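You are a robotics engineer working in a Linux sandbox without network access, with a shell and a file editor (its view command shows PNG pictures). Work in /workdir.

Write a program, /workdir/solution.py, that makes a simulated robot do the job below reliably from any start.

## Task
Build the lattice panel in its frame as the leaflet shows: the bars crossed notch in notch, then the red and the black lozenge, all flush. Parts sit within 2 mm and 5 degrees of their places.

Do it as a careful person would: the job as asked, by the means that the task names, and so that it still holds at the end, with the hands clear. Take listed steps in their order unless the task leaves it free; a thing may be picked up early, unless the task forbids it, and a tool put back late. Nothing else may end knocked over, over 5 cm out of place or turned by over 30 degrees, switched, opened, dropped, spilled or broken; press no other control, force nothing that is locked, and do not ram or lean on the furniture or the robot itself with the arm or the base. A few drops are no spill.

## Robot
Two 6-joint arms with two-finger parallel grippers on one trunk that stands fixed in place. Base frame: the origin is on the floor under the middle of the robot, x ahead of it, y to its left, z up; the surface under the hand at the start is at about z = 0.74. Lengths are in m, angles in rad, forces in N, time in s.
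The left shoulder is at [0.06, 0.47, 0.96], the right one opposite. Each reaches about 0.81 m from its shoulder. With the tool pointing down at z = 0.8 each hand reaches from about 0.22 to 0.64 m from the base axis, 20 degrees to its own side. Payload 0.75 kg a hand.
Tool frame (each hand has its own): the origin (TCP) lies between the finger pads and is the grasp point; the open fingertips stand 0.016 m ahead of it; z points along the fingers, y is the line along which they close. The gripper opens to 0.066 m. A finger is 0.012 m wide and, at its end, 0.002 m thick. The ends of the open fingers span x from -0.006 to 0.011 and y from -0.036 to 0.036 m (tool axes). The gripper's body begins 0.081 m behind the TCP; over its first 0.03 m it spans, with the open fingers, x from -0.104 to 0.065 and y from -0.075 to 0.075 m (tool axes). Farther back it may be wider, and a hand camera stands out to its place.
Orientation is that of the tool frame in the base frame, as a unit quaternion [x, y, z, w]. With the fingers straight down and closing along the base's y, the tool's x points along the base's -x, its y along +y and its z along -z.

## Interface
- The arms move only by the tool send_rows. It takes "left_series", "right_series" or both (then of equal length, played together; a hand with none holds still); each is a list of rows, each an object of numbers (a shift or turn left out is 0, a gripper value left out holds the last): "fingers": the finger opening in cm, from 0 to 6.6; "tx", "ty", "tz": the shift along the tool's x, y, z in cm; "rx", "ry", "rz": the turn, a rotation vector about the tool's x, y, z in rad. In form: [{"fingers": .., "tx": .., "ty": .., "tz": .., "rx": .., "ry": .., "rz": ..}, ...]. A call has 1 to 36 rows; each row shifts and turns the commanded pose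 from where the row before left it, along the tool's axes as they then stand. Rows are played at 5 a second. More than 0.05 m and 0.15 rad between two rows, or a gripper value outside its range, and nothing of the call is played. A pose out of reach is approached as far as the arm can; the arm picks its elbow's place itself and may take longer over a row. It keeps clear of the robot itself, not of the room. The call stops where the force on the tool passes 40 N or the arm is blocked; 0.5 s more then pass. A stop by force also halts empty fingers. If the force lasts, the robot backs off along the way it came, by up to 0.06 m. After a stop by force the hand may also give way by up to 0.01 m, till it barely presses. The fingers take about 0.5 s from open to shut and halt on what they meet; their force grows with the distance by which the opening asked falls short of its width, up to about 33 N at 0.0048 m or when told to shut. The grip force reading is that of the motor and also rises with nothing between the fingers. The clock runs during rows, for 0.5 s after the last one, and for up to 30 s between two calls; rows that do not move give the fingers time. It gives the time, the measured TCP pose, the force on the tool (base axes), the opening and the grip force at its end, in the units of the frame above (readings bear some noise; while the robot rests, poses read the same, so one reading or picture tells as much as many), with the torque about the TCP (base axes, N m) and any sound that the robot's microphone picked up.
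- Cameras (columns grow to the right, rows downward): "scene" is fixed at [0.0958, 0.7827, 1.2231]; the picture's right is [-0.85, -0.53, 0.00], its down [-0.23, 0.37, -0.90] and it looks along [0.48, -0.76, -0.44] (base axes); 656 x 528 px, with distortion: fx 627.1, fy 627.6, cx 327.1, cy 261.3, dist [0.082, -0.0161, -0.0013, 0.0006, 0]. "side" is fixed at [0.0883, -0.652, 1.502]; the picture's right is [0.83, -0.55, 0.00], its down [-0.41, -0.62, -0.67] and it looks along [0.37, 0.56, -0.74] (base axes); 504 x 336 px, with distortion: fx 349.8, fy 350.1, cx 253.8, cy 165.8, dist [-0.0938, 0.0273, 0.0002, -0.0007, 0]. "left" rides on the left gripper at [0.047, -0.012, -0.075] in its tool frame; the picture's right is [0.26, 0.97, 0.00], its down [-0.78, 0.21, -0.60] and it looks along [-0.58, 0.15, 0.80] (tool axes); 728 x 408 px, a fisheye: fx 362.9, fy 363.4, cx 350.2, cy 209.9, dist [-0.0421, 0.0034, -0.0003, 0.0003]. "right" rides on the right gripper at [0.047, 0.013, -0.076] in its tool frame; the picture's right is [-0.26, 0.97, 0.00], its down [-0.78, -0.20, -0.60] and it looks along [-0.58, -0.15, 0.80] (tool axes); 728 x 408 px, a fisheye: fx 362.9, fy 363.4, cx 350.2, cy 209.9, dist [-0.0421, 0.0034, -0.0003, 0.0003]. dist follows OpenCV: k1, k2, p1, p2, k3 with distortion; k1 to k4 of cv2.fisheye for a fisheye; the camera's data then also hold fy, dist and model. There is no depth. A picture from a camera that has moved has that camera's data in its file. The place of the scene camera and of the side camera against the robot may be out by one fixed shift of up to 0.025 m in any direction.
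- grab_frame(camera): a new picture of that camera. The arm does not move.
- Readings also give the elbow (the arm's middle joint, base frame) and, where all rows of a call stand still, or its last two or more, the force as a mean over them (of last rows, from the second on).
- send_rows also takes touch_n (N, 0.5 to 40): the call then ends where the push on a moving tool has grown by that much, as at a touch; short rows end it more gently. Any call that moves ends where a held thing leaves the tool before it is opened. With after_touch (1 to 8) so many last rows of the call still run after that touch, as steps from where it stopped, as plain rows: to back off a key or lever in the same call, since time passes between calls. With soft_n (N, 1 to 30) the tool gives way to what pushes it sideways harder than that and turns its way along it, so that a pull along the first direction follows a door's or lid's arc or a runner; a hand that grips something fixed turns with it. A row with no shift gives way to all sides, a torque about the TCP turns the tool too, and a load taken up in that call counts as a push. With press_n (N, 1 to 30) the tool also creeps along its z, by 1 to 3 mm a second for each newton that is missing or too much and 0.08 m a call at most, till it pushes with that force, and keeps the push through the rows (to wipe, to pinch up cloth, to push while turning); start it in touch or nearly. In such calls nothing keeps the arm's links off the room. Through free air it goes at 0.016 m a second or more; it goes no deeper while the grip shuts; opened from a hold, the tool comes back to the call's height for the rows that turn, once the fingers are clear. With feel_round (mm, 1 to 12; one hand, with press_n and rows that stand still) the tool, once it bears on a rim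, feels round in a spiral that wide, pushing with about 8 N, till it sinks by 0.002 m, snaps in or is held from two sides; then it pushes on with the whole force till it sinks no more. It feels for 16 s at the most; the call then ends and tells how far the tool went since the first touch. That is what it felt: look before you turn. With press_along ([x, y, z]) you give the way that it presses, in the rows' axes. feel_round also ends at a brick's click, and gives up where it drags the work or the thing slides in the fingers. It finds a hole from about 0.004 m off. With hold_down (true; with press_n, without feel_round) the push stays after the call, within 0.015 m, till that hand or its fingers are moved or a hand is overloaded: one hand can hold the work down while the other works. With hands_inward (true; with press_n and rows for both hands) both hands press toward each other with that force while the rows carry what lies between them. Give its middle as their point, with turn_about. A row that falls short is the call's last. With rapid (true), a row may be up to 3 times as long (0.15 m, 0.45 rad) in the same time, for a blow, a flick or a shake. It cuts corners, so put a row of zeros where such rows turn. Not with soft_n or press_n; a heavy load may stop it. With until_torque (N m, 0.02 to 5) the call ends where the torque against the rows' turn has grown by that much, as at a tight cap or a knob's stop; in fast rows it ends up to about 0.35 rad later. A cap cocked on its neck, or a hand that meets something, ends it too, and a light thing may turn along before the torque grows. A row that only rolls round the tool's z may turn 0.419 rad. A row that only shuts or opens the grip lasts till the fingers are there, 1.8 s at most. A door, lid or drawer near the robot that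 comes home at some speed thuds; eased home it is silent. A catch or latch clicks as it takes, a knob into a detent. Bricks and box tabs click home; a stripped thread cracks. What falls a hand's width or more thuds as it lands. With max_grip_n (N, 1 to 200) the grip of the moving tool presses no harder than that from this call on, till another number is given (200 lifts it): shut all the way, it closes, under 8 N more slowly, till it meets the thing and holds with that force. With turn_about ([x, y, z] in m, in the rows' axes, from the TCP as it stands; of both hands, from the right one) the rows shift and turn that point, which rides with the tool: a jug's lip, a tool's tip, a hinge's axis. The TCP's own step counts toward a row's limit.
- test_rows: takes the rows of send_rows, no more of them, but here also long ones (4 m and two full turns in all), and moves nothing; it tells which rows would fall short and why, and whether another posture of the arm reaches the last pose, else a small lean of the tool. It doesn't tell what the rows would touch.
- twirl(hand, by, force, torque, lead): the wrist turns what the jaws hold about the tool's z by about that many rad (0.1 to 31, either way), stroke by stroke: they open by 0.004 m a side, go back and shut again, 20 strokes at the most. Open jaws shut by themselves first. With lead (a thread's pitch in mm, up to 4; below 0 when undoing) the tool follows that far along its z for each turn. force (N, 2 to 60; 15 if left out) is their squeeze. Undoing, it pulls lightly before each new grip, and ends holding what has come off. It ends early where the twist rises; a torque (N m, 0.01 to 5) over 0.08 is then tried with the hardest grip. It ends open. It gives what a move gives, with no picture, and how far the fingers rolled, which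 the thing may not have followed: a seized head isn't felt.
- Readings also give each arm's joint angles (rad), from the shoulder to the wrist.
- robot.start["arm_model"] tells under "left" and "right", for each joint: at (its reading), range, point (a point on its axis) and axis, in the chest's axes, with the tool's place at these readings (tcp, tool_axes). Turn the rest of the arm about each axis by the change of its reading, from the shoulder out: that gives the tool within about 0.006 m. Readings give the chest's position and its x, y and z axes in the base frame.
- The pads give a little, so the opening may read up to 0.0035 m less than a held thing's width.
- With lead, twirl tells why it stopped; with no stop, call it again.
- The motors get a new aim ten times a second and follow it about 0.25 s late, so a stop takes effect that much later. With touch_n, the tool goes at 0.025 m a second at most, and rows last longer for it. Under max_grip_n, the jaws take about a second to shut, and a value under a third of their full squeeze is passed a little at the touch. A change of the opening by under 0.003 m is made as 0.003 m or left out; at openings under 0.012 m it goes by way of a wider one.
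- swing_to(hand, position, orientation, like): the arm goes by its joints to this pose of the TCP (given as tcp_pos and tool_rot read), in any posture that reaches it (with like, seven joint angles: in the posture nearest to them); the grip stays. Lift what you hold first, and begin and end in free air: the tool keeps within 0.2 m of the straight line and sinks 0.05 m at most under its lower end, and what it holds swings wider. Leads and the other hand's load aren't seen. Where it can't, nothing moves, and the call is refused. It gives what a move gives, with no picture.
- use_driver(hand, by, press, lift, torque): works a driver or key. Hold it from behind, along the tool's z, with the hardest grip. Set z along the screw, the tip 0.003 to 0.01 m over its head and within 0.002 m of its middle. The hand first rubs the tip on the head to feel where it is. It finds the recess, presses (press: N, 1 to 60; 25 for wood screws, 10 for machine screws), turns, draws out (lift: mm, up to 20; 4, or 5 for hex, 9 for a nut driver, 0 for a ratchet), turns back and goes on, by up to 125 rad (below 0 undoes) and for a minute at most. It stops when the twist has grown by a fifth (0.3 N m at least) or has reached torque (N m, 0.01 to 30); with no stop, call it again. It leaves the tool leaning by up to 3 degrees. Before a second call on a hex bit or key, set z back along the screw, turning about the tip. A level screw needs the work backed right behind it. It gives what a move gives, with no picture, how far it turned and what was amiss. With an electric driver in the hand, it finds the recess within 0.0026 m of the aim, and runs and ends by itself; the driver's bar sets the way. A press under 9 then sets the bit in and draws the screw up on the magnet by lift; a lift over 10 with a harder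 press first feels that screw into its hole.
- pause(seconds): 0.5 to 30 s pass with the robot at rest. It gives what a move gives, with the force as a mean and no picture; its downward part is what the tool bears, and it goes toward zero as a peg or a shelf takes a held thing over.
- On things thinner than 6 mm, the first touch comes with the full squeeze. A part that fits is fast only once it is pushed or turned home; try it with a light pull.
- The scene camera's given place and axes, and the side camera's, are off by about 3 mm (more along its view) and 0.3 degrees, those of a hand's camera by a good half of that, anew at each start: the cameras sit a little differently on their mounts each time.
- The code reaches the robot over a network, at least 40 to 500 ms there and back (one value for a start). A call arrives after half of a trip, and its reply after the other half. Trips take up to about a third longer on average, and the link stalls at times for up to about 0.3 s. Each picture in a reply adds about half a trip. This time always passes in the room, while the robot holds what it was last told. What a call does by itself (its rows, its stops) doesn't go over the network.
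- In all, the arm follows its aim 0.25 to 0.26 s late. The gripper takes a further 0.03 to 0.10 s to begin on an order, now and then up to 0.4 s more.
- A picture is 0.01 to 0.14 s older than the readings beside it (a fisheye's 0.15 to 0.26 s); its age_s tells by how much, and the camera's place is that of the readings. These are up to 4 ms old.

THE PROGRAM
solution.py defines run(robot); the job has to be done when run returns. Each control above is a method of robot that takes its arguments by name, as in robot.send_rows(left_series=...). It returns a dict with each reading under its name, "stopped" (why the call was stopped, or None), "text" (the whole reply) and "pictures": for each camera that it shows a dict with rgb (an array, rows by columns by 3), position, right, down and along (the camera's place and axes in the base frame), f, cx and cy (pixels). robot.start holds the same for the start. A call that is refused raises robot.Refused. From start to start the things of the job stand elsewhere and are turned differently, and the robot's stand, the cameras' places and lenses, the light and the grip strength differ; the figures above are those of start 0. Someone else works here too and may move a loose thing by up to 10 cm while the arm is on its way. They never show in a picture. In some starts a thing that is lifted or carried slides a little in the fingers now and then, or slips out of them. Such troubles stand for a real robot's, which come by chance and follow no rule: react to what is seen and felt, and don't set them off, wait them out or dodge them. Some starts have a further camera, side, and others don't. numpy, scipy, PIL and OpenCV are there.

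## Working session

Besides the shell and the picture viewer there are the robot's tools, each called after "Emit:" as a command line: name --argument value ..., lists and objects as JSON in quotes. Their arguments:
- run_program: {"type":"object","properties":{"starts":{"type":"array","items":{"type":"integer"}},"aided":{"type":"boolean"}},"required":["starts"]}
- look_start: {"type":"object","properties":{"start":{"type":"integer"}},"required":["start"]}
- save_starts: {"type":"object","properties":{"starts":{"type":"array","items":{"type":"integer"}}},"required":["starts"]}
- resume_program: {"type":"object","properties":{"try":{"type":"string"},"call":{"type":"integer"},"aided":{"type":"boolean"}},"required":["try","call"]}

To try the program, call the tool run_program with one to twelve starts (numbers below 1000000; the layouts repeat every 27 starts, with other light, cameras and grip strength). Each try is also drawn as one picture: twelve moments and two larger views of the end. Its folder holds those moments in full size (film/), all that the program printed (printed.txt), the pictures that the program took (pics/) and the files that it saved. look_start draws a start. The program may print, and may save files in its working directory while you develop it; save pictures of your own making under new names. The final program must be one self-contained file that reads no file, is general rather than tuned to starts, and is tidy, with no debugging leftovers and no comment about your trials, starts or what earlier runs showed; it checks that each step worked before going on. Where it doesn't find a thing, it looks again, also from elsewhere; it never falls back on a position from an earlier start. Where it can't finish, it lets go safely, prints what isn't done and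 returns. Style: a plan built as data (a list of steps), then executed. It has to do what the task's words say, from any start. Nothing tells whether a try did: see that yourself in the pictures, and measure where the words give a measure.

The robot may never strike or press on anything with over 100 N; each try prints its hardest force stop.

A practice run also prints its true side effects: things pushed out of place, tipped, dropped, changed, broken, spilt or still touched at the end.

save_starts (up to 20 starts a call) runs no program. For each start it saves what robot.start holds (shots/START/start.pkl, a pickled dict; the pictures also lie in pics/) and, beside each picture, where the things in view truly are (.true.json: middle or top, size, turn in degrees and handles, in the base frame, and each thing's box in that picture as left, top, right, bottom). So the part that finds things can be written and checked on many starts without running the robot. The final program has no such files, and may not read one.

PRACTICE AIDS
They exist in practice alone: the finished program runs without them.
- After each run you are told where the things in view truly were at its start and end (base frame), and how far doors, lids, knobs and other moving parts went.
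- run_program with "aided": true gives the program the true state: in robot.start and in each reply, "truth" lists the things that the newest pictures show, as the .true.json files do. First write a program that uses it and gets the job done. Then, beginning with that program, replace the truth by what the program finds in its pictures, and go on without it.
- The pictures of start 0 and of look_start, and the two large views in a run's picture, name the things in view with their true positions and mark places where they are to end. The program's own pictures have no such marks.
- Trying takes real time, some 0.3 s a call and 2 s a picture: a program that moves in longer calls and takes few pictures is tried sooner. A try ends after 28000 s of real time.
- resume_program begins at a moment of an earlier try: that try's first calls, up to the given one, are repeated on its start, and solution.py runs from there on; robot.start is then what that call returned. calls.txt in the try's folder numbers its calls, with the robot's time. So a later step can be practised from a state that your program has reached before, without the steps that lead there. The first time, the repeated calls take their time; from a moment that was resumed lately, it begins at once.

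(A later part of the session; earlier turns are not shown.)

```bash
cd /workdir && cat src/a_geom.py && cat src/e_bench.py
```

```text
"""Builds the lattice panel: six notched bars, then the red and the black lozenge.

Poses are 4 x 4 matrices in the base frame. A part's x runs along it, y through its
thickness and z up; the frame's origin is the middle of its top.
"""
import copy
import functools
import itertools
from dataclasses import dataclass, field

import cv2
import numpy as np
from scipy.spatial.transform import Rotation

MM, DEG = 1e-3, np.pi / 180
X, Y, Z = np.eye(3)
HANDS = ("left", "right")

TABLE = 0.740
PANEL = TABLE + 24 * MM
PITCH = 58 * MM
FRAME_OUT, FRAME_IN = 132 * MM, 112 * MM


# ---------------------------------------------------------------- geometry

def turn(vector):
    return cv2.Rodrigues(np.asarray(vector, float))[0]


def rotvec(matrix):
    return Rotation.from_matrix(matrix).as_rotvec()


def pose(position=(0, 0, 0), rotation=np.eye(3)):
    out = np.eye(4)
    out[:3, :3], out[:3, 3] = rotation, position
    return out


def level(x, y, z, yaw):
    return pose((x, y, z), turn(Z * yaw))


def spin(axis, angle):
    return pose(rotation=turn(axis * angle))


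def inverse(m):
    return pose(-m[:3, :3].T @ m[:3, 3], m[:3, :3].T)


def carry(m, points):
    """Points given in a pose's axes, in the outer ones. An array of poses gives a set of points for each."""
    shift = m[:3, 3] if m.ndim == 2 else m[..., None, :3, 3]
    return np.asarray(points) @ np.swapaxes(m[..., :3, :3], -1, -2) + shift


def nudged(m, step):
    """Shifts a pose by step[:3] and turns it about its own origin by step[3:] (base axes)."""
    return pose(m[:3, 3] + step[:3], turn(step[3:]) @ m[:3, :3])


def gap(a, b):
    """The step that nudges b into a."""
    return np.r_[a[:3, 3] - b[:3, 3], rotvec(a[:3, :3] @ b[:3, :3].T)]


def raised(m, height):
    return pose(Z * height) @ m


def yaw_of(m):
    return np.arctan2(m[1, 0], m[0, 0])


def wrap(angle, period=2 * np.pi):
    return (angle + period / 2) % period - period / 2


def norm(v):
    return np.linalg.norm(v, axis=-1)


def unit(v):
    return v / (norm(v)[..., None] + 1e-15)


def spread(m, shift, tilt, about=None):
    """Covariance of a step of m, given deviations along and about m's own axes."""
    axes = np.kron(np.eye(2), m[:3, :3])
    if about is not None:
        axes[:3, 3:] = np.cross(m[:3, :3].T, m[:3, 3] - about).T
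    sigma = np.r_[np.ones(3) * shift * MM, np.ones(3) * tilt * DEG]
    return axes * sigma ** 2 @ axes.T


# ---------------------------------------------------------------- kinematics

UPPER_ARM, ELBOW_BEND, FOREARM, HAND_LENGTH = 0.30585, 0.196, 0.300, 0.1998
SHOULDER = {"left": np.array([0.06, 0.47, 0.96]), "right": np.array([0.06, -0.47, 0.96])}
POINTING_DOWN = spin(Y, np.pi)


def forward(hand, q):
    waist = turn(Z * q[0])
    elbow = SHOULDER[hand] + waist @ turn(Y * (q[1] + ELBOW_BEND))[:, 2] * UPPER_ARM
    forearm = waist @ turn(Y * (q[1] + q[2]))
    tool = forearm @ turn(Z * q[3]) @ turn(Y * q[4]) @ turn(Z * q[5])
    return pose(elbow + forearm[:, 2] * FOREARM + tool[:, 2] * HAND_LENGTH, tool)


def wrist_of(hand, tool):
    return tool[..., :3, 3] - tool[..., :3, 2] * HAND_LENGTH - SHOULDER[hand]


def joints(hand, tool):
    """The joint angles for a tool pose, or for an array of them."""
    w = wrist_of(hand, tool)
    bend = np.arccos(np.clip((norm(w) ** 2 - UPPER_ARM ** 2 - FOREARM ** 2) / (2 * UPPER_ARM * FOREARM), -1, 1))
    waist = np.arctan2(w[..., 1], w[..., 0])
    lift = np.arctan2(norm(w[..., :2]), w[..., 2]) - np.arctan2(FOREARM * np.sin(bend), UPPER_ARM + FOREARM * np.cos(bend))
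    (cw, sw), (cf, sf) = ((np.cos(angle)[..., None], np.sin(angle)[..., None]) for angle in (waist, lift + bend))
    x, y, z = (tool[..., k, :3] for k in range(3))
    outward, across = cw * x + sw * y, cw * y - sw * x
    under, along = cf * outward - sf * z, sf * outward + cf * z
    return np.stack([waist, lift - ELBOW_BEND, bend + ELBOW_BEND, np.arctan2(across[..., 2], under[..., 2]),
                     np.arccos(np.clip(along[..., 2], -1, 1)), np.arctan2(along[..., 1], -along[..., 0])], -1)


def hand_pose(position, yaw=0.0, lean=0.0, side=0.0):
    """Fingers down and the camera behind them; lean points them ahead, side to the left."""
    return level(*position, yaw) @ spin(X, side) @ spin(Y, -lean) @ POINTING_DOWN


def read_pose(reading, hand):
    return pose(reading[hand + "_tcp_pos"], Rotation.from_quat(reading[hand + "_tool_rot"]).as_matrix())



# ---------------------------------------------------------------- the bench as the robot knows it

SIDE = {"left": 1, "right": -1}
TABLE_VIEWS = [(0.28, 0.40, 1.06, 0, -5), (0.43, 0.42, 1.06, 0, 0), (0.56, 0.40, 1.04, 0, 15),
               (0.50, 0.14, 1.05, 0, 10), (0.40, 0.10, 1.06, 0, 0), (0.27, 0.12, 1.06, 0, -5)]
FRAME_VIEWS = [(-0.14, 0.02, 0.94, 45, 0), (-0.10, 0.03, 0.97, 0, 15), (-0.10, 0.10, 0.93, -45, 0), (-0.05, 0.16, 0.97, -90, 0)]
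LEAST_MATCH = {"bar": 0.66, "red": 0.5, "black": 0.5}
CARRYING_HEIGHT = PANEL + 28 * MM
SWING = 0.18    # how far a held part may swing down in the fingers without harm, in rad

BODY = np.array([(x, y, z) for x in (-104, -20, 65) for y in (-75, 0, 75) for z in (-81, -111)]
                + list(itertools.product((-135, 75), (-80, 0, 80), (-135, -200)))) * MM
TRUNK_FRONT, TRUNK_TOP = 0.168, 0.93
FRAME_SLAB, FRAME_FLOOR = (Shape("frame", (264, 264, 24), [slab], [slab], 20)
                           for slab in (box(-132, 132, -132, 132, -24, top) for top in (0, -20)))


def finger_points(opening):
    """Points on both fingers in the tool's axes: across their outer faces and along their inner edges."""
    front, back = np.array([(8.3, 0.2), (-1.5, -0.36)])
    sections = [(front + (back - front) * t, (1.8, 0.435)) for t in (0, 0.25, 0.5, 0.75, 1)] + [(front, (0, 0.1)), (back, (0, 0.1))]
    points = np.array([(x[0] + x[1] * d, y[0] + y[1] * d, 15.5 - d) for x, y in sections for d in (0, 3, 6, 9, 12, 16, 20, 26, 34)])
    points = points * MM + Y * opening / 2
    return np.concatenate([points, points * (1, -1, 1)])


def clear_of_trunk(points):
    """How far each point lies ahead of the trunk or over it."""
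    return np.maximum(points[..., 0] - TRUNK_FRONT, points[..., 2] - TRUNK_TOP)


def resting_pose(hand):
    return hand_pose((0.25, 0.42 * SIDE[hand], 1.06))


class Bench:
    def __init__(self, arms):
        self.arms = arms
        self.frame = self.home = None
        self.surveys = 0
        self.filled, self.loose = [], []
        self.astray = []    # parts that are not where they were, with their last known places
        self.misses = []    # tool poses in which a grip failed
        self.table = np.zeros((0, 8, 4))
        self.fixtures, self.leaflet = np.zeros((0, 8, 4)), np.zeros((0, 3, 4))

    def panel(self):
        """The frame and the parts in it, as (shape, pose) pairs."""
        return [(SHAPES["frame"], self.frame)] + [(slot.shape, self.frame @ slot.pose) for slot in self.filled]

    def others(self, part=None):
        return [(other.shape, other.pose) for other in self.loose if other is not part]

    def obstacles(self, part=None):
        return np.concatenate([blocks_of(self.panel() + self.others(part)), self.fixtures])

    def room(self, points, part=None):
        """How far points just over the table are from its edge and from all that is on it."""
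        blocks = np.concatenate([blocks_of([(FRAME_SLAB, self.frame)] + self.others(part)), self.fixtures])
        return np.min([distance_to(blocks, points), distance_to(self.leaflet, points), -distance_to(self.table, points)], 0)

    def lacking(self, kind):
        """How many parts of a kind are neither in the frame, nor in a hand, nor known to lie about."""
        known = self.filled + self.loose + [arm.held for arm in self.arms.values() if arm.held]
        return sum(slot.kind == kind for slot in SLOTS) - sum(part.kind == kind for part in known)

    def floor_under(self, part):
        """What an upright part stands on in this place: the frame, a slot of the rack or the board, or the table."""
        foot = part.place[:3, 3] * (1, 1, 0) + (TABLE + 1 * MM) * Z
        if distance_to(blocks_of([(FRAME_SLAB, self.frame)]), foot) < 0:
            return PANEL
        return SLOT_FLOOR if distance_to(self.fixtures, foot) < -4 * MM else TABLE

    # ------------------------------------------------------------ getting about

    def cleared(self, arm, tool):
        """The pose, lifted and drawn back until the hand and its load pass over the work, by the leaflet and the trunk."""
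        points = carry(tool, np.concatenate([BODY, finger_points(OPEN)]))
        if arm.held:
            load = carry(arm.held.place, arm.held.outline)
            points = np.concatenate([points, carry(tool, load) - SWING * norm(load - TIP)[:, None] * Z])
        lift = max(0.0, CARRYING_HEIGHT - points[:, 2].min())
        body = carry(tool, BODY) + Z * lift
        back = (body[body[:, 2] < TRUNK_TOP + 8 * MM, 0] - TRUNK_FRONT - 4 * MM).min(initial=0.0)
        for planes in self.leaflet:
            depth = planes[:, 3] + 12 * MM - (points + Z * lift) @ planes[:, :3].T
            back += max(0.0, (depth / -planes[:, 0]).min(1).max())
        return within_reach(arm.hand, pose((-back, 0, lift)) @ tool)

    def travel(self, arm, target, fingers=None, alone=True):
        """Takes the hand up, across and down to the target, with the other arm out of the way."""
        for other in self.arms.values():
            if alone and other is not arm and norm(gap(other.tool, resting_pose(other.hand))[:3]) > 0.04:
                self.travel(other, resting_pose(other.hand), alone=False)
        start, target = arm.tool, within_reach(arm.hand, target)
        up, over = self.cleared(arm, start), self.cleared(arm, target)
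        legs = [arm.route(a, b) if norm(gap(a, b)) > 3 * MM else [] for a, b in ((start, up), (up, over), (over, target))]
        path = legs[0] + [self.cleared(arm, m) for m in legs[1]] + legs[2]
        arm.follow(path[:-1] + [target], None if arm.held else fingers, True)
        if norm(gap(arm.tool, target)[:3]) > 0.025:
            raise Trouble(f"the {arm.hand} arm did not get through")

    def take_views(self, arm, spots, origin=(0, 0)):
        views, side = [], SIDE[arm.hand]
        for x, y, z, yaw, lean in spots:
            target = hand_pose((origin[0] + x, origin[1] + y * side, z), yaw * side * DEG, lean * DEG)
            self.travel(arm, self.cleared(arm, target), OPEN)
            views.append(arm.look())
        return views

    # ------------------------------------------------------------ finding things

    def take_stock(self, views):
        """Finds the loose parts, the table's edges and whatever else stands on it."""
        ground = Ground(0.16, 0.96, -0.72, 0.76)
        bare = ground.bare(views)
        self.table = upright_block(areas(ground, bare > SHOWS_TABLE)[0], TABLE + 1)[None]
        self.loose = [part for part in self.loose if part.traced]
        on_table = [(FRAME_SLAB, self.frame)] + self.others()
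        for kind in ("bar", "red", "black"):
            for rough in self.candidates(views, kind):
                near = showing(views, Part(kind, rough), 4)
                if near:
                    mounted = stands_on_fixture(ground, bare, rough, SHAPES[kind].size[0])
                    floor = PANEL if self.floor_under(Part(kind, rough)) == PANEL else SLOT_FLOOR if mounted else TABLE
                    part = recognise(near, level_guesses(kind, rough, floor))[1]
                    self.loose.append(part)
                    on_table += [] if mounted else [(part.shape, part.pose)]
        self.fixtures, self.leaflet = find_fixtures(ground, bare, self.table, blocks_of(on_table))
        note("stock", loose=[vars(p).copy() for p in self.loose], fixtures=self.fixtures, leaflet=self.leaflet, table=self.table, frame=self.frame)  # dbg

    def candidates(self, views, kind):
        """The likeliest places of the parts of a kind that are lacking; last come those where one was looked for in vain."""
        known = [part.place for part in self.loose + [slot.moved(self.frame) for slot in self.filled] if part.kind == kind]
        apart = lambda place, others: all(norm(gap(place, other)[:2]) > 15 * MM for other in others)
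        height, step = (TABLE + 24 * MM, 2) if kind == "bar" else (TABLE + 12 * MM, 6)
        found = Ground(0.2, 0.87, -0.7, 0.7).matches(views, SHAPES[kind], height, np.arange(0, 180, step) * DEG, 14)
        found = [place for score, place in found if score > LEAST_MATCH[kind] and place[0, 3] < 0.825
                 and distance_to(self.table, place[:3, 3]) < 0 and apart(place, known)]
        return sorted(found, key=lambda place: not apart(place, [part.place for part in self.astray]))[:self.lacking(kind)]

    def stray_guesses(self, views, lost, radius, count=5):
        """The ways of lying within the radius that best explain what the views show besides the known things."""
        ground = Ground.around(lost.place, 1.5 * radius + lost.size[0] / 2)
        blocks = blocks_of(self.panel() + self.others() + [(FRAME_FLOOR, self.frame)])
        yaw_step, along_step = (1.5 * DEG, 9 * MM) if lost.kind == "bar" else (5 * DEG, 4.5 * MM)
        offsets = np.array(list(itertools.product(np.arange(-radius, radius, along_step), np.arange(-radius, radius, 2.5 * MM))))
        offsets, guesses = offsets[norm(offsets) < radius], []
        for part in (Part(lost.kind, lost.place, roll) for roll in (0, 1)):
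            heights, options = relief(ground, blocks, part.size[1] / 4), []
            with_fixtures = np.maximum(heights, relief(ground, self.fixtures, 0))
            for yaw in np.arange(0, np.pi, yaw_step):
                middles = lost.place[:2, 3] + offsets @ turn(-Z * yaw)[:2, :2]
                low, high = (resting_places(ground, under, part, middles, yaw) for under in (heights, with_fixtures))
                places = np.concatenate([low, high[high[:, 2, 3] > low[:, 2, 3] + 2 * MM]])
                poses = places @ part.at(np.eye(4)).pose
                scores = sum(rough_scores(view, part.shape, poses) for view in views)
                options += [(scores[k], places[k]) for k in np.argsort(-scores)[:3]]
            places = []
            for _, place in sorted(options, key=lambda option: -option[0]):
                if all(norm(gap(place, other) * (1, 1, 1, 0, 0, part.size[0] / 2)) > 6 * MM for other in places):
                    places.append(place)
            guesses += [part.at(place) for place in places[:count]]
        return guesses
```

```bash
cd /workdir && cat src/f_routes.py
```

```text
# ---------------------------------------------------------------- choosing grips and routes
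# Every choice has a cost: about 1 is a little awkward, and infinite cannot be done.

LEANS = np.arange(-25, 46, 5) * DEG
RELAY_COST, HANDOVER_COST, PUSH_COST = 2.5, 8.0, 30.0
RELEASE, RUN_UP = 15 * MM, 8 * MM

# Where the fingertips go: mm from the middle, mm under the top, cost. Deep and central grips hold best.
BAR_GRIPS = [(-12, 16, 0), (12, 16, 0.1), (-17, 16, 0.3), (17, 16, 0.4), (-23, 16, 1), (23, 16, 1.1), (-29, 15, 1.8),
             (-20, 11, 2.5), (-44, 14, 4)]
SLAT_GRIPS = [(-1, 14.5, 0), (-1, 12, 0.4), (4, 12, 0.6), (-6, 12, 0.7), (-1, 9.5, 1.3), (-4, 7, 2.5), (-14, 9, 3)]
# On a part that lies flat, the first grip leaves room for the other hand to take it over.
FLAT_BAR_GRIPS = [(-29, 7, 0), (29, 7, 0), (-14, 7, 0), (14, 7, 0)]
FLAT_SLAT_GRIPS = [(-18, 6, 0), (-8, 6, 0), (4, 6, 0), (16, 6, 0.2), (-27, 6, 1.5), (26, 6, 1.5)]


def grip_pose(offset, height, lean):
    """The tool's pose in a part's place, with the fingertips at this offset and height."""
    return hand_pose((offset, 0, height), 0, lean) @ pose(-TIP)


def grips(part):
    """Tool poses in a part's place and their costs: a row for each point to hold it by, a column for each lean."""
    points = ((SLAT_GRIPS, FLAT_SLAT_GRIPS), (BAR_GRIPS, FLAT_BAR_GRIPS))[part.kind == "bar"][part.flat]
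    lean_costs = np.maximum(LEANS / (35 * DEG), -LEANS / (22 * DEG)) ** 2 + 1.5 * ramp(LEANS, 35 * DEG, 45 * DEG)
    lowest = 5 * MM * np.abs(np.sin(LEANS)) - part.size[2] / 2     # a leaning fingertip meets the floor with its corner
    poses = [[grip_pose(offset * MM, max(part.size[2] / 2 - depth * MM, low), lean) for lean, low in zip(LEANS, lowest)]
             for offset, depth, _ in points]
    return np.array(poses), np.array(points)[:, 2:] + lean_costs


def hand_costs(bench, arm, tools, spare=1.0):
    """The arm's effort at these poses, as far as the gripper's body stays clear of the work, the leaflet and the trunk."""
    cost = arm.effort(tools, spare)
    reached = np.isfinite(cost)
    body = carry(tools[reached], BODY)
    room = np.min([body[..., 2] - PANEL, distance_to(bench.leaflet, body), clear_of_trunk(body)], 0).min(-1)
    cost[reached] += np.where(room > (4 + 6 * spare) * MM, 0, np.inf)
    return cost


def crowding(blocks, points):
    """The cost of sets of points coming close to the blocks."""
    middle = points.reshape(-1, 3).mean(0)
    reach = norm(points - middle).max() + 5 * MM
    nearest = distance_to([b for b in blocks if distance_to([b], middle) < reach], points).min(-1)
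    return np.where(nearest > -2 * MM, 6 * ramp(nearest, 2.5 * MM, -2 * MM) ** 2, np.inf)


def ways_to_take(bench, arm, part):
    """Cost, tool pose and opening for each grip, either way round.

    A slat that is hard to reach may be met askew: the closing fingers then turn and tip it into line.
    """
    poses, base = grips(part)
    floor = bench.floor_under(part)
    obstacles = list(bench.obstacles(part))
    if part.kind == "bar" and not part.flat and floor == SLOT_FLOOR:     # the rack is open between its combs
        obstacles = list(blocks_of(bench.panel() + bench.others(part)))
    if not part.flat:
        obstacles.append(np.array([np.r_[Z, min(floor, carry(part.place, part.outline)[:, 2].min())]]))
    best, tools, openings = np.full((2,) + base.shape, np.inf), np.zeros((2,) + poses.shape), np.zeros((2,) + base.shape)
    options = [(0, 0, 10 if floor == PANEL else 15, 0), (0, 0, 7, 0.8)]
    if part.kind != "bar" and floor == TABLE:
        options += [(twist, tip, 15 + abs(twist) * 0.55, 2 + (twist / 28) ** 2 + (tip / 14) ** 2)
                    for tip in ((0,) if part.flat else (0, 14, -14, 27, -27))
                    for twist in (0, 15, -15, 30, -30, 45, -45) if twist or tip]
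    for twist, tip, play, extra in options:
        if extra > best.min() + 1:
            continue
        skew = spin(Z, twist * DEG) @ spin(X, tip * DEG)
        askew = skew @ poses
        askew[..., :3, 3] += (carry(poses, [TIP]) - carry(askew, [TIP]))[..., 0, :]
        candidates = (part.place @ HALF_TURNS)[:, None, None] @ askew
        opening = part.size[1] + play * MM
        cost = base + extra + hand_costs(bench, arm, candidates)
        if twist:
            turned = crowding(obstacles, carry(raised(part.place @ spin(Z, twist * DEG), 3 * MM), part.outline))
            cost += np.where(np.abs(carry(poses, [TIP])[..., 0, 0]) < 17 * MM, turned if part.flat else min(6, turned), np.inf)
        for miss in bench.misses:
            cost += 4 * ramp(norm(carry(candidates, [TIP, -0.05 * Z]) - carry(miss, [TIP, -0.05 * Z])).max(-1), 12 * MM, 4 * MM)
        better = cost < best
        if better.any():
            cost[better] += crowding(obstacles, carry(candidates[better], finger_points(opening)))
            better = cost < best
            best[better], tools[better], openings[better] = cost[better], candidates[better], opening
    return best, tools, openings


def seat_crowding(slot, poses):
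    """These tool poses on a part, as they lie in the frame either way round, and what they cost there."""
    around = [(SHAPES["frame"], np.eye(4))] + [(other.shape, other.pose) for other in SLOTS[:min(6, SLOTS.index(slot))]]
    local = (slot.place @ HALF_TURNS).reshape((2,) + (1,) * (poses.ndim - 2) + (4, 4)) @ poses
    steep = 8 * ramp(-poses[..., 2, 2], np.cos(36 * DEG), np.cos(44 * DEG))
    return local, steep + crowding(blocks_of(around), carry(local, finger_points(RELEASE - 4 * MM)))


def seat_costs(bench, arm, slot, poses, spare=1.0):
    local, cost = seat_crowding(slot, poses)
    return cost + hand_costs(bench, arm, bench.frame @ local, spare)


def held_seat_costs(bench, arm, slot):
    """The cost of putting the held part into the slot, either way round."""
    return seat_costs(bench, arm, slot, inverse(arm.held.place)[None], 0.25)[:, 0]


def free_spots(bench, part, avoid=()):
    """Level places on the table where a part can stand with room for the fingers, and their costs."""
    xs, ys = np.meshgrid(np.arange(0.25, 0.7, 0.016), np.arange(-0.56, 0.6, 0.02))
    middles = np.c_[xs.ravel(), ys.ravel(), np.full(xs.size, TABLE + 3 * MM)]
    middles = middles[bench.room(middles, part) > 17.5 * MM + part.size[1] / 2]
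    places = np.array([spin(Z, yaw) for yaw in np.arange(0, 180, 15) * DEG])[None].repeat(len(middles), 0)
    places[..., :3, 3] = middles[:, None]
    axis = carry(places, np.linspace(-0.5, 0.5, 9)[:, None] * X * part.size[0])
    room = np.minimum(bench.room(axis, part), distance_to(avoid, axis)).min(-1) - part.size[1] / 2
    places[..., 2, 3] = TABLE + part.size[2] / 2
    cost = ramp(room, 26.5 * MM, 8.5 * MM) + 1.5 * ramp(-distance_to(bench.table, axis).max(-1), 50 * MM, 12 * MM)
    return places[room > 8.5 * MM], cost[room > 8.5 * MM]


def rail_spots(bench, part):
    """Places on the frame's rails where a part can stand for a moment, and their costs."""
    play = FRAME_OUT - part.size[0] / 2
    places = np.array([bench.frame @ spin(Z, k * np.pi / 2) @ level(121 * MM, along * play, part.size[2] / 2, 90 * DEG)
                       for k in range(4) for along in np.linspace(-0.9, 0.9, 9)])
    room = distance_to(blocks_of(bench.others(part)), carry(places, part.outline)).min(-1)
    cost = 1.5 + 1.5 * ramp(-distance_to(bench.table, places[:, :3, 3]), 50 * MM, 12 * MM)
    return places[room > 12 * MM], cost[room > 12 * MM]


def spot_costs(bench, arm, spots, poses):
    """The cost of each of these tool poses at each spot, either way round: an array of 2 by spots by poses."""
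    places = spots @ HALF_TURNS[:, None]
    return np.stack([hand_costs(bench, arm, places @ grip) for grip in poses], -1)


def roll_after_handover(giver, roll):
    return (roll - SIDE[giver.hand]) % 4


def passing_costs(arm, part, poses, slot):
    """The cost of passing a flat part that is held in these tool poses to the other hand, the right way up for the slot."""
    shift = carry(poses, [TIP])[..., 0, 0] - carry(grips(part)[0][0, 0], TIP)[0]
    lean = np.arctan2(poses[..., 0, 2], -poses[..., 2, 2]) - 17.5 * DEG
    right_way_up = Part(part.kind, part.place, roll_after_handover(arm, part.roll)).roll == slot.roll
    return np.where((np.abs(shift) < 6 * MM) & (np.abs(lean) < 16 * DEG) & right_way_up, HANDOVER_COST + 3 * np.abs(lean), np.inf)


def laying_spots(bench, part, slot):
    """Places where a flat part can be laid, and the cost of going on from each, either way round."""
    spots, costs = free_spots(bench, part)
    poses, onward = grips(part)[0][0], []
    for arm in bench.arms.values():
        reach = spot_costs(bench, arm, spots, poses)
        onward += [reach + passing_costs(arm, part, poses, slot), reach[::-1] + passing_costs(arm, part.turned(), poses, slot)]
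    return spots, costs + np.min(onward, (0, 3)) + 1.5 * norm(spots[:, :2, 3] - part.place[:2, 3])


class Relay:
    """The spots where a part may be stood on its way to a slot, and the cost of going on from each."""

    def __init__(self, bench, slot):
        self.slot, (poses, base) = slot, grips(slot)
        self.spots, self.onward = (np.concatenate(both) for both in zip(free_spots(bench, slot), rail_spots(bench, slot)))
        self.direct = {hand: seat_costs(bench, arm, slot, poses).min(0) for hand, arm in bench.arms.items()}
        self.at_spots = {hand: spot_costs(bench, arm, self.spots, poses[0]).min(0) for hand, arm in bench.arms.items()}
        self.onward += RELAY_COST + np.min([(self.at_spots[h] + (base + self.direct[h]).min(0)).min(1) for h in HANDS], 0)

    def finish(self, arm, part):
        """For each grip of this arm, the least cost of getting the part into the slot."""
        if part.flat:
            passing = [passing_costs(arm, way, grips(part)[0], self.slot) for way in (part, part.turned())]
            return np.minimum(passing, HANDOVER_COST + 2 * RELAY_COST)
        return np.minimum(self.direct[arm.hand], (self.at_spots[arm.hand] + self.onward[:, None]).min(0, initial=np.inf))


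@dataclass
class Take:
    cost: float
    arm: Arm
    part: Part
    grip: np.ndarray = None     # the tool's pose in the part's place; None where the part has to be pushed clear first
    opening: float = 0.0


def best_take(bench, part, finish=lambda arm, part: 0):
    """The cheapest way to take a part, given the further costs by arm and grip."""
    takes = []
    for arm in bench.arms.values():
        cost, tools, openings = ways_to_take(bench, arm, part)
        cost += finish(arm, part)
        at = np.unravel_index(cost.argmin(), cost.shape)
        takes.append(Take(cost[at], arm, part, inverse(part.place) @ tools[at], openings[at]))
        if part.flat and bench.floor_under(part) == TABLE:
            takes.append(Take(PUSH_COST, arm, part))
    return min(takes, key=lambda take: take.cost)


def fingertips_on(point):
    """Tool poses in which the shut fingertips rest on a point, and their costs."""
    options = list(itertools.product(np.arange(-120, 121, 15) * DEG, np.arange(-20, 51, 10) * DEG))
    tools = np.array([hand_pose(point, yaw, lean) @ pose(-TIP) for yaw, lean in options])
    tools[:, 2, 3] += point[2] - carry(tools, finger_points(0))[..., 2].min(1)
    return tools, np.abs(np.array(options)[:, 1] - 2 * DEG) * 2


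def touching_pose(bench, arm, part, offset=0.0):
    """The cost and the tool's pose for resting the shut fingertips on top of a part."""
    tools, cost = fingertips_on(carry(part.place, (offset, 0, part.size[2] / 2)))
    cost += hand_costs(bench, arm, tools) + 0.3 * np.abs(tools[:, :3, 0] @ part.place[:3, 0])
    cost += crowding(blocks_of(bench.others(part)), carry(tools, finger_points(0)))
    return cost.min(), tools[cost.argmin()]


def best_push(bench, part):
    """The arm, its first pose and its shift for pushing a flat part over the table to where it is best to grip."""
    outline = carry(part.place, part.outline * (1, 1, 0))
    least_room = min(bench.room(outline, part).min() - 1 * MM, 3 * MM)
    without, shares = copy.copy(bench), np.linspace(0.1, 1, 10)[:, None, None]
    without.loose, options = [other for other in bench.loose if other is not part], []
    for inward in (X, Y, -X, -Y):
        behind = carry(part.place, -inward * (part.size / 2 + RUN_UP))
        tools, cost = fingertips_on(np.r_[behind[:2], TABLE + 1.5 * MM])
        ahead = part.place[:3, :3] @ inward
        cost += 3 * (tools[:, :3, 0] @ ahead) ** 2 + crowding(bench.obstacles(), carry(tools, finger_points(0)))
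        tools, cost = tools[np.isfinite(cost)], cost[np.isfinite(cost)]
        for length in (25, 40, 55, 75, 100, 130, 165) if len(tools) else ():
            shifts = [turn(Z * swerve * DEG) @ ahead * length * MM for swerve in (0, 3, -3, 6, -6, 10, -10)]
            for shift in [shift for shift in shifts if bench.room(outline + shares * shift, part).min() > least_room][:1]:
                pushed = part.moved(pose(shift - 1.5 * RUN_UP * ahead))
                grip = min(ways_to_take(without, taker, pushed)[0].min() for taker in bench.arms.values())
                total = cost + min(grip, 15 - 0.04 * length) + 0.02 * length
                total += np.max([crowding(without.obstacles(), carry(tools, finger_points(0)) + share * shift) for share in shares], 0)
                for arm in bench.arms.values():
                    totals = total + hand_costs(bench, arm, tools) + hand_costs(bench, arm, pose(shift) @ tools)
                    options.append((totals.min(), arm, tools[totals.argmin()], shift))
    cost, arm, tool, shift = min(options, key=lambda option: option[0], default=[np.inf] * 4)
    if not np.isfinite(cost):
        raise Trouble("a flat part is hemmed in")
    return arm, tool, shift


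def side_views(bench, part, distance):
    """The ways to see a part from the side, at a slant, best first: cost, arm, tool pose and line of sight."""
    middle, sight, options = part.place[:3, 3], turn(-Y * 22 * DEG) @ Z, []
    for arm in bench.arms.values():
        eye = arm.model.mount[:3, 3]
        standoff = pose(-eye - (distance + 0.35 * part.size[0]) * sight)
        tools = np.array([bench.cleared(arm, hand_pose(middle, yaw * DEG, lean * DEG) @ standoff)
                          for yaw in range(-90, 91, 15) for lean in (-15, 0, 15, 30)])
        rays = unit(middle - carry(tools, [eye])[:, 0])
        off_centre = np.arccos((rays * (tools[:, :3, :3] @ sight)).sum(1).clip(-1, 1))
        cost = (arm.effort(tools) + (off_centre / (10 * DEG)) ** 2 + 3 * (unit(rays[:, :2]) @ part.place[:2, 0]) ** 2
                + 2 * np.abs(np.arccos(-rays[:, 2]) - 42 * DEG) + 0.3 * norm(arm.model.joints(tools) - arm.q)
                + 3 * norm(tools[:, :3, 3] - arm.tool[:3, 3]) + 10 * bool(arm.held))
        options += zip(cost, itertools.repeat(arm), tools, rays)
    return sorted(options, key=lambda option: option[0])


# ---------------------------------------------------------------- where the frame can go

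FRAME_RIM = np.concatenate([carry(spin(Z, k * np.pi / 2), [(FRAME_OUT, y, -20 * MM) for y in np.linspace(-1, 1, 45) * FRAME_OUT])
                            for k in range(4)])
RAIL_GRIPS = np.array([spin(Z, k * np.pi / 2) @ level(122 * MM, along * PITCH / 2, 0, 90 * DEG) @ half @ grip_pose(0, -10 * MM, lean * DEG)
                       for k in range(4) for along in (-3, -1, 1, 3) for half in HALF_TURNS for lean in (-15, 0, 15, 30)])
RAIL_OPENING = 32 * MM


def swept_block(bench, shift):
    corners = carry(bench.frame, FRAME_RIM)[:, :2]
    return upright_block(np.concatenate([corners, corners + shift[:2]]), PANEL)


def in_the_way(bench, shift):
    """The loose parts that the frame would meet on this shift."""
    steps = np.linspace(0, 1, 2 + int(norm(shift) / 0.02))[1:, None, None] * shift
    back, slab = inverse(bench.frame), FRAME_SLAB.blocks
    room = lambda points: distance_to(slab, carry(back, points) * (1, 1, 0) - 10 * MM * Z).min()
    outlines = [(part, carry(part.place, part.outline)) for part in bench.loose]
    return [part for part, points in outlines if room(points) < -3 * MM or room(points - steps) < min(9 * MM, room(points) - 1 * MM)]


def can_shift(bench, shift):
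    """Whether the frame stays on the table and clear of the fixtures on this shift."""
    rim = carry(bench.frame, FRAME_RIM)
    room = lambda points: np.minimum(distance_to(bench.fixtures, points), distance_to(bench.leaflet, points)).min()
    path = rim + np.linspace(0, 1, 2 + int(norm(shift) / 0.02))[1:, None, None] * shift
    return distance_to(bench.table, rim + shift).max() < 35 * MM and room(path) > min(10 * MM, room(rim) - 2 * MM)


def rail_grip(bench, shift):
    """The cost, the arm and its grip on a rail for shifting the frame. A pull in line with its middle is best."""
    tools = bench.frame @ RAIL_GRIPS
    arm_of_force = tools[:, :3, 3] + tools[:, :3, :3] @ TIP - bench.frame[:3, 3]
    cost = (np.cross(arm_of_force, unit(shift))[:, 2] / 0.045) ** 2 + (arm_of_force @ shift < 0) + (1 + tools[:, 2, 2]) * 5
    beside = finger_points(RAIL_OPENING)
    blocks = np.concatenate([blocks_of(bench.panel()[1:] + bench.others()), bench.fixtures])
    cost += crowding(blocks, carry(tools, beside)) + crowding(bench.fixtures, carry(pose(shift) @ tools, beside))
    totals = [(cost + hand_costs(bench, arm, tools) + hand_costs(bench, arm, pose(shift) @ tools), arm) for arm in bench.arms.values()]
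    total, arm = min(totals, key=lambda option: option[0].min())
    return total.min(), arm, RAIL_GRIPS[total.argmin()]


def best_shift(bench, slots):
    """The shift of the frame, maybe none, that best brings these slots within reach; the first one has to be."""
    shifts = [np.array([x, y, 0]) * MM for x in range(-200, 31, 10) for y in range(-120, 121, 10) if np.hypot(x, y) > 15]
    shifts = np.array([np.zeros(3)] + [shift for shift in shifts if can_shift(bench, shift)])
    frames = np.array([pose(shift) @ bench.frame for shift in shifts])
    totals = np.where(norm(shifts) > 0, 10 + 50 * norm(shifts), 0)
    for slot in slots:
        poses, base = grips(slot)
        local, cost = seat_crowding(slot, poses)
        usable = np.isfinite(cost + base)
        tools = frames[:, None] @ local[usable]
        costs = [2 * (hand_costs(bench, arm, tools) + (cost + base)[usable]).min(1)
                 + RELAY_COST * (hand == ("right" if slot.kind == "bar" else "left")) * (2 if slot.kind == "bar" else 0.4)
                 for hand, arm in bench.arms.items()]
        totals += np.minimum(np.min(costs, 0), 1000 if slot is slots[0] else 25)
    best, least = shifts[0], totals[0]
    for k in np.argsort(totals):
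        if totals[k] < least:
            total = totals[k] + sum(RELAY_COST * (4 if p.kind == "bar" or p.flat else 1) for p in in_the_way(bench, shifts[k]))
            total += rail_grip(bench, shifts[k])[0] if total < least else 0
            if total < least:
                best, least = shifts[k], total
    note("shift", shift=best, cost=least, unshifted=totals[0])  # dbg
    return best
```

```bash
cd /workdir && cat src/g_skills.py
```

```text
# ---------------------------------------------------------------- looking closely

FAINT, SHOWN, FAIR, PLAIN = 0.42, 0.45, 0.53, 0.68   # scores for how well a picture shows a thing in a pose

# How a held part may have moved in the fingers: mm along its length, mm down and degrees of swing.
NUDGES = [(0, 0, 0), (0, -1.2, 0), (0, 1.2, 0), (-1.2, 0, 0), (1.2, 0, 0)]
SLIPS = list(itertools.product([0], (0, 3, 6, 9), (0, 3, -3, 6, -6, 10, -10, 15, -15, 20, -20, 26, -26)))
SHIFTS = list(itertools.product((3, -3, 6, -6), (-1, 1), [0]))


def planar(place, shift, yaw):
    return spread(place, np.r_[np.ones(2) * shift, 1e-3], (1e-3, 1e-3, yaw))


def sight_frame(bench, view, held=None):
    """Updates the frame's place from a view; gives its pose as that view's arm has to take it."""
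    known, slack = bench.frame, camera_spread(view, bench.frame, 0.7, 0.15)
    shape = frame_with(tuple(slot for slot in bench.filled if slot.kind == "bar"))
    in_hand = [(held.shape, held.pose)] if held else []
    best, found = 0, known
    for doubt, radii in ((planar(known, 2, 0.7), (10, 5, 3, 2)), (planar(known, 10, 4), (28, 16, 8, 3, 2))):
        rough = fit(view, SHAPES["frame"], known, doubt + slack, bench.panel()[1:] + in_hand, radii).pose
        for shift in ((1.5, 1.5), (8, 1), (1, 8)):      # the rails alone may leave one direction open
            if best < PLAIN:
                place, score = search([view], shape, rough, planar(rough, shift, 0.3) + slack, in_hand)
                best, found = max((best, found), (score, place), key=lambda option: option[0])
    note("frame", shape="frame", pose=found, support=best, step=gap(found, known))  # dbg
    if best < FAIR:
        raise Trouble("the frame is not where it was")
    found = fit(view, shape, found, planar(found, 0.5, 0.15) + slack / 4, in_hand, (3, 2)).pose
    bench.frame = level(*found[:2, 3], PANEL, yaw_of(found))
    return found


def squared(place):
    """A held part's place in the tool's axes, as the two pads line it up."""
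    axis = place[:3, 1] * np.sign(place[1, 1])
    out = pose(TIP) @ pose(rotation=turn(unit(np.cross(axis, Y)) * np.arccos(min(1.0, axis[1])))) @ pose(-TIP) @ place
    out[1, 3] = 0
    return out


def sight_held(arm, view, moves=SLIPS):
    """Measures how the part sits in the fingers, where it may have slid or swung. Tells whether it could."""
    held = arm.held
    guess, pinch = view.tool @ squared(held.place), carry(view.tool, TIP)

    def fit_after(along, sink, pitch):
        start = nudged(pose(pinch), np.r_[(guess[:3, 0] * along - Z * sink) * MM, guess[:3, 1] * pitch * DEG]) @ pose(-pinch) @ guess
        doubt = spread(start, (1, 0.4, 1), (0.8, 1, 0.3), pinch)
        return fit(view, HELD_SHAPES[held.kind], held.at(start).pose, doubt, radii=(3, 3, 3, 2))

    found = fit_after(*NUDGES[0])
    first = found.support  # dbg
    for group, lead in ((NUDGES[1:], 0.1), (moves, 0.2)):
        if found.support < 0.78:
            other = max((fit_after(*move) for move in group), key=lambda option: option.support)
            found = other if other.support > max(0.78, found.support + lead) else found
    note("held", shape=held.kind, pose=found.pose, support=found.support, tries=[first], step=gap(inverse(guess) @ found.pose, held.at(np.eye(4)).pose), roll=held.roll, guess=guess)  # dbg
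    if found.support > 0.55:
        held.pose = inverse(view.tool) @ found.pose
    return found.support > 0.55


def viewing_pose(part, grip):
    """Where the camera sees all of a part that is to be taken with this grip."""
    behind = part.size[0] / 2 - carry(grip, TIP) @ grip[:3, 0]
    tool = part.place @ grip @ pose((behind - 15 * MM, 0, -0.045 - 0.17 * part.size[0]))
    return raised(tool, max(0.0, CARRYING_HEIGHT - carry(tool, TIP)[2]))


def sight_loose(bench, view, part):
    """Finds a loose part anew close by. Tells whether it lies as it was thought to."""
    scenery = bench.panel() + bench.others(part)
    if part.traced:
        support, found = recognise([view], [part], scenery, (2, 2, 0.5))
        least = 0.6 * FAINT
    else:
        yaws = yaw_of(part.place) + np.arange(-12, 13, 3) * DEG
        ground = Ground.around(part.place, part.size[0] / 2 + 0.04)
        rough = ground.matches([view], part.shape, part.place[2, 3] + part.size[2] / 2 - 2 * MM, yaws, 1, 12 * MM)[0][1]
        options = [recognise([view], level_guesses(part.kind, start, bench.floor_under(part)), scenery) for start in (part.place, rough)]
        support, found = max(options, key=lambda option: option[0])
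        least = FAINT if found.roll == part.roll else PLAIN
    step = gap(found.place, part.place)
    note("loose", shape=part.kind, pose=found.pose, support=support, score=0, step=step, roll=(part.roll, found.roll))  # dbg
    if support < least:
        bench.loose.remove(part)
        bench.astray.append(part)
        raise Trouble(f"a {NAMES[part.kind]} is not where it was")
    as_thought = found.roll == part.roll and norm(step[:3]) < 7 * MM and norm(step[3:]) < 7 * DEG
    part.place, part.roll = found.place, found.roll
    return as_thought


def views_round(bench, part, count):
    """Pictures of a part's place from sides that differ."""
    views, rays = [], [turn(Z * 2.4 * bench.surveys) @ unit(X - Z)]
    for _ in range(count):
        _, arm, tool, ray = min(side_views(bench, part, 0.18), key=lambda option: option[0] + 9 * ramp(rays @ option[3], 0.75, 1).sum())
        bench.travel(arm, tool, OPEN)
        views.append(arm.look())
        rays.append(ray)
    return views


def find_stray(bench, views, lost):
    """The score and the part that lies near a lost one's place: on whatever is there, or in a slot."""
    scenery = bench.panel() + bench.others()
    for view in views:
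        overlook(view, scenery)
    tilt, options = (10, 2 if lost.kind == "bar" else 7), []
    for guess in bench.stray_guesses(views, lost, 0.09):
        score, part = recognise(views, [guess], scenery, (4, 2, 2), tilt)
        points = carry(part.place, np.linspace(part.outline[:4], part.outline[-4:], 60))
        overlap = -min(distance_to(blocks_of(scenery), points).min(), points[..., 2].min() - TABLE)
        options.append((score - 0.2 * ramp(overlap, 2 * MM, 4 * MM), part))
    options += [recognise(views, [slot.moved(raised(bench.frame, lift * MM))], scenery, (1, 1, 2), (2, tilt[1]))
                for slot in SLOTS for lift in (1, 8)
                if slot.kind == lost.kind and slot not in bench.filled and norm(gap(bench.frame @ slot.place, lost.place)[:2]) < 0.04]
    score, part = max(options, key=lambda option: option[0])
    note("strays", options=[(score, p.place, p.roll) for score, p in options])  # dbg
    rolls = {Part(part.kind, part.place, part.roll + half).roll for half in (0, 2)}
    return score, recognise(views, [Part(part.kind, part.place, roll) for roll in rolls], scenery, (3, 1, 1), (4, tilt[1] / 3))[1]


def trace(bench, part):
    """Looks for a part that went astray, and notes it as loose if it shows. Tells whether it did."""
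    note("trace", kind=part.kind, place=part.place)  # dbg
    score, found = find_stray(bench, views_round(bench, part.at(level(*part.place[:2, 3], PANEL, yaw_of(part.place))), 4), part)
    note("traced", shape=part.kind, pose=found.pose, support=score, roll=found.roll)  # dbg
    if score > SHOWN:
        part.place, part.roll, part.traced = found.place, found.roll, True
        bench.loose.append(part)
    return score > SHOWN


def sight_slot(bench, slot):
    """Looks at a slot from the side. Gives how well a part shows there, and how proud its two ends stand."""
    _, arm, tool, _ = side_views(bench, slot.moved(bench.frame), 0.11)[0]
    bench.travel(arm, tool, OPEN)
    view = arm.look()
    frame = sight_frame(bench, view)
    seat = frame @ slot.place
    scenery = [(SHAPES["frame"], frame)] + [(other.shape, frame @ other.pose) for other in bench.filled if other is not slot]
    options = []
    for lift, doubt in ((0, 0.5), (3, 2), (9, 3)):
        start = raised(seat, lift * MM)
        place, score = search([view], slot.shape, slot.at(start).pose,
                              spread(start, (0.4, 0.3, doubt), (1, doubt * MM / slot.size[0] * 2 / DEG, 0.3)), scenery)
        options.append((score - 0.04 * bool(lift), place))
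    score, place = max(options, key=lambda option: option[0])
    ends = carry(inverse(seat) @ place, np.outer((-0.5, 0.5), X * slot.size[0]))[:, 2]
    note("slot", shape=slot.kind, pose=place, support=[o[0] for o in options], seen=0, ends=ends, slot=SLOTS.index(slot), seat=seat, frame=frame)  # dbg
    return score, ends


# ---------------------------------------------------------------- handling parts

NAMES = {"bar": "bar", "red": "red slat", "black": "black slat"}


def holds(arm):
    return arm.held is not None and -3.5 * MM < arm.opening - arm.held.size[1] < 2 * MM


def check_hold(arm):
    if not holds(arm):
        raise Trouble(f"the {arm.hand} hand has no proper hold of the {NAMES[arm.held.kind]}")


def close_on(arm, part):
    """Shuts the fingers on a part and notes how it sits in them."""
    held = part.at(squared(inverse(arm.tool) @ part.place))
    arm.held = held if held.place[0, 0] < 0 else held.turned()
    arm.set_fingers(0)
    check_hold(arm)


def let_go(arm, play=8 * MM):
    """Opens the fingers a little. Gives the part where it was left."""
    part, arm.held = arm.held.moved(arm.tool), None
    arm.set_fingers(part.size[1] + play)
    return part


def pick(bench, take):
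    """Takes a loose part. Tells whether it did; a part that lies otherwise than thought needs a new choice."""
    arm, part = take.arm, take.part
    note("pick", hand=arm.hand, kind=part.kind, place=part.place, grip=take.grip, cost=take.cost, opening=take.opening)  # dbg
    bench.travel(arm, viewing_pose(part, take.grip), OPEN)
    if not sight_loose(bench, arm.look(), part):
        return False
    target = part.place @ take.grip
    bench.misses.append(target)
    arm.glide(raised(target, 16 * MM), 20 * MM, take.opening)
    if part.flat:
        arm.touch_down(target)
    else:
        arm.glide(target, 6 * MM)
        if norm(gap(arm.tool, target)[:3]) > 3.5 * MM:
            arm.glide(target, 3 * MM)
    note("reach", miss=gap(inverse(part.place) @ arm.tool, take.grip))  # dbg
    depth = part.size[2] / 2 - carry(take.grip, finger_points(0))[:, 2].min()
    short = arm.tool[2, 3] - target[2, 3]
    if short > (0.9 if part.flat else 0.6) * depth:
        raise Trouble(f"the fingers came down on something by the {NAMES[part.kind]}")
    if arm.bearing > 12:
        arm.glide(raised(arm.tool, 0.5 * MM), free=False)
    bench.loose.remove(part)
    close_on(arm, part.at(raised(part.place, short * 0.7 * part.flat)))
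    arm.glide(raised(arm.tool, bench.cleared(arm, arm.tool)[2, 3] - arm.tool[2, 3]), 10 * MM)
    check_hold(arm)
    bench.misses.pop()
    askew = abs(take.grip[1, 1]) < np.cos(10 * DEG)
    sight_held(arm, arm.look(), SLIPS + SHIFTS * int(askew))
    return True


def hover(bench, arm, place):
    """Brings the held part over a place and takes a picture."""
    bench.travel(arm, bench.cleared(arm, place @ inverse(arm.held.place)))
    check_hold(arm)
    return arm.look()


def set_down(bench, arm, spots, costs):
    """Stands the held part on the best of these spots; on one end first, where it has swung too far in the fingers."""
    for slope in np.array([0, 15, -15, 30, -30, 50, -50]) * DEG:
        grip = raised(spin(Y, slope), np.sin(abs(slope)) * arm.held.size[0] / 2)
        totals = costs + spot_costs(bench, arm, spots, (grip @ inverse(arm.held.place))[None])[..., 0]
        if np.isfinite(totals).any():
            break
    else:
        raise Trouble("there is no room to put the part down")
    way, index = np.unravel_index(totals.argmin(), totals.shape)
    spot = spots[index] @ HALF_TURNS[way]
    note("set_down", hand=arm.hand, spot=spot, slope=slope)  # dbg
    sight_held(arm, hover(bench, arm, spot @ grip))
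    at = lambda height: raised(spot @ grip, height * MM) @ inverse(arm.held.place)
    arm.glide(at(5), 14 * MM)
    arm.follow([at(height) for height in (3, 1, -1)])
    arm.push(-2 * Z, -3.5 * Z, -3.5 * Z)
    check_hold(arm)
    arm.push(-1 * Z)
    part = let_go(arm, 14 * MM)
    note("left", miss=gap(inverse(spot) @ part.place, np.eye(4)))  # dbg
    part.place = level(*part.place[:2, 3], spot[2, 3], yaw_of(part.place))
    bench.loose.append(part)
    arm.glide(raised(arm.tool, 16 * MM), 8 * MM)


def work_in(arm, seat):
    """Lowers the held part into its seat, anew where it lands on the rim, stirring where it binds. Tells whether it went in."""
    def at(height, aside=0.0):
        return seat @ pose((0, aside * MM, height * MM)) @ inverse(arm.held.place)

    def offset():
        check_hold(arm)
        return gap(arm.tool @ arm.held.place, seat)[:3] / MM

    def sinks_to(goal, aside=0.0):
        now = offset()[2]
        arm.follow([at(height, aside) for height in np.linspace(now, goal, 2 + int(abs(now - goal) / 2.5))[1:]])
        note("height", at=gap(inverse(seat) @ arm.tool @ arm.held.place, np.eye(4)))  # dbg
        return offset()[2]

    for aside in (0, 0, 1, -1):
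        arm.glide(at(25, aside), 8 * MM)
        if norm(gap(arm.tool, at(25, aside))[:2]) > 1.5 * MM:
            arm.glide(at(23.5, aside), 3 * MM)
        note("height", at=gap(inverse(seat) @ arm.tool @ arm.held.place, np.eye(4)))  # dbg
        if sinks_to(13, aside) < 17:
            break
    else:
        return False
    for goal in (5, -2):
        sinks_to(goal)
        for down, sideways in ((2.5, 1.5), (4, 2.2)):
            if offset()[2] > goal + 3.2:
                arm.stir(down, sideways, -offset())
                note("stirred", at=gap(inverse(seat) @ arm.tool @ arm.held.place, np.eye(4)))  # dbg
        if offset()[2] > 8.5:
            return False
    return offset()[2] < 5 or arm.held.kind != "bar"


def insert(bench, arm, slot):
    """Fits the held part into its slot. Tells whether it did; if not, the part is still in the hand."""
    for offset in (0, 1.2 * MM, -1.2 * MM):
        costs = held_seat_costs(bench, arm, slot)
        if not np.isfinite(costs.min()):
            return False
        way = costs.argmin()
        seat = slot.place @ HALF_TURNS[way] @ pose(offset * X)
        note("insert", hand=arm.hand, slot=SLOTS.index(slot), cost=costs.min(), held=arm.held.place)  # dbg
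        view = hover(bench, arm, bench.frame @ seat)
        if not sight_held(arm, view) and slot.kind == "bar":
            return False
        frame = sight_frame(bench, view, arm.held.moved(view.tool))
        if not np.isfinite(held_seat_costs(bench, arm, slot)[way]):
            return False
        went_in = work_in(arm, frame @ seat)
        arm.push(-1 * Z)
        if went_in:
            bench.astray.append(let_go(arm))
            arm.glide(raised(arm.tool, 22 * MM), 8 * MM)
            return True
        arm.glide(raised(arm.tool, 24 * MM), 6 * MM)
    return False


def press_on(bench, part, offset):
    """Works a part down under the shut fingertips."""
    options = [(*touching_pose(bench, arm, part, offset), arm) for arm in bench.arms.values()]
    cost, tool, arm = min(options, key=lambda option: option[0])
    if np.isfinite(cost):
        bench.travel(arm, bench.cleared(arm, tool), 0)
        arm.glide(raised(tool, 3 * MM), 8 * MM)
        arm.follow([raised(tool, -depth * MM) for depth in (0, 2, 3)])
        arm.stir(4, 1.5, part.place[:3, 1])
        for _ in range(2):
            arm.push(-4 * Z, -7 * Z, -7 * Z)
        note("pressed", height=(arm.tool - tool)[2, 3] / MM)  # dbg
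        arm.push(-1 * Z)
        arm.glide(raised(arm.tool, 15 * MM), 8 * MM)


def see_home(bench, slot):
    """Makes sure that the slot's part sits flush, pressing it down where it stands proud."""
    for presses_left in (2, 1, 0):
        score, ends = sight_slot(bench, slot)
        if score > 0.25 and ends.max() < (1.5 if presses_left else 2.5) * MM:
            bench.filled.append(slot)
            bench.astray.pop()
            return
        if presses_left:
            along = 0.33 * np.sign(ends[1] - ends[0])
            proud = max(0.0, ends @ (0.5 - along, 0.5 + along))
            press_on(bench, slot.moved(raised(bench.frame, proud)), along * slot.size[0])
    raise Trouble(f"the {NAMES[slot.kind]} does not sit flush")


def hand_over(bench, giver):
    """Passes a part that lay flat to the other hand, which takes it by its faces. Gives that arm."""
    side = SIDE[giver.hand]
    taker = bench.arms["right" if side > 0 else "left"]
    upright = spin(X, side * np.pi / 2)
    place = level(0.36, 0, 0.86, 0) @ spin(X, -side * 45 * DEG)
    bench.travel(giver, place @ inverse(giver.held.place))
    check_hold(giver)
    sight_held(giver, giver.look())
    held = giver.held.moved(giver.tool)
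    part = Part(held.kind, held.place @ upright, roll_after_handover(giver, held.roll))
    grip = grip_pose((29 if part.kind == "bar" else 14) * MM, 0, -10 * DEG)
    bench.travel(taker, part.place @ grip @ pose((10 * MM, 0, -50 * MM)), 30 * MM, alone=False)
    found, score = search([taker.look()], part.shape, part.pose, spread(part.place, 1.5, 1.5))
    note("offered", shape=part.kind, pose=found, support=score, step=gap(found, part.pose))  # dbg
    if score > FAINT:
        part.pose = found
    taker.glide(part.place @ grip @ pose(-14 * MM * Z), 14 * MM)
    taker.glide(part.place @ grip, 5 * MM)
    note("reach", miss=gap(inverse(part.place) @ taker.tool, grip))  # dbg
    close_on(taker, part)
    let_go(giver, 16 * MM)
    giver.glide(giver.tool @ pose(-50 * MM * Z), 12 * MM)
    check_hold(taker)
    sight_held(taker, taker.look())
    return taker


def push_clear(bench, part):
    """Pushes a flat part with the shut fingers to where it can be gripped."""
    arm, tool, _ = best_push(bench, part)
    bench.travel(arm, viewing_pose(part, inverse(part.place) @ tool), OPEN)
    sight_loose(bench, arm.look(), part)
    arm, tool, shift = best_push(bench, part)
    note("slide", shift=shift/MM, place=part.place)  # dbg
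    bench.travel(arm, bench.cleared(arm, tool), 0)
    arm.glide(tool, 6 * MM, free=False)
    arm.glide(pose(shift) @ raised(tool, arm.tool[2, 3] - tool[2, 3] + 0.8 * MM), 5 * MM, free=False)
    arm.glide(raised(pose(-3 * MM * unit(shift)) @ arm.tool, 25 * MM), 6 * MM)
    bench.loose.remove(part)
    part.place = pose(shift - unit(shift) * RUN_UP) @ part.place
    if not trace(bench, part):
        raise Trouble(f"a {NAMES[part.kind]} is not where it was pushed")


def drag_frame(bench, shift):
    """Shifts the frame over the table by one of its rails."""
    cost, arm, grip = rail_grip(bench, shift)
    if not np.isfinite(cost):
        raise Trouble("no rail of the frame can be gripped")
    note("drag", hand=arm.hand, shift=shift, grip=grip, frame=bench.frame)  # dbg
    bench.travel(arm, raised(bench.frame @ grip, 60 * MM), OPEN)
    target = sight_frame(bench, arm.look()) @ grip
    arm.glide(raised(target, 18 * MM), 20 * MM, RAIL_OPENING)
    arm.glide(target, 6 * MM)
    arm.set_fingers(0)
    if not 14 * MM < arm.opening < 23 * MM:
        raise Trouble("the hand missed the frame's rail")
    start = arm.tool
    goal = pose(shift) @ start
    arm.glide(goal, 8 * MM, free=False)
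    lag = gap(goal, arm.tool)[:3].clip(-8 * MM, 8 * MM) * (1, 1, 0)
    arm.follow([pose(lag * 0.5) @ goal, pose(lag * 0.8) @ goal])
    arm.glide(arm.tool)
    moved = arm.tool @ inverse(start) @ bench.frame
    bench.frame = level(*moved[:2, 3], PANEL, yaw_of(moved))
    note("dragged", lag=lag, miss=gap(arm.tool, goal))  # dbg
    arm.set_fingers(RAIL_OPENING)
    arm.glide(raised(arm.tool, 18 * MM), 8 * MM)
    bench.travel(arm, bench.cleared(arm, hand_pose(bench.frame[:3, 3] + (-0.1, 0.03 * SIDE[arm.hand], 0.16))), OPEN)
    sight_frame(bench, arm.look())
```

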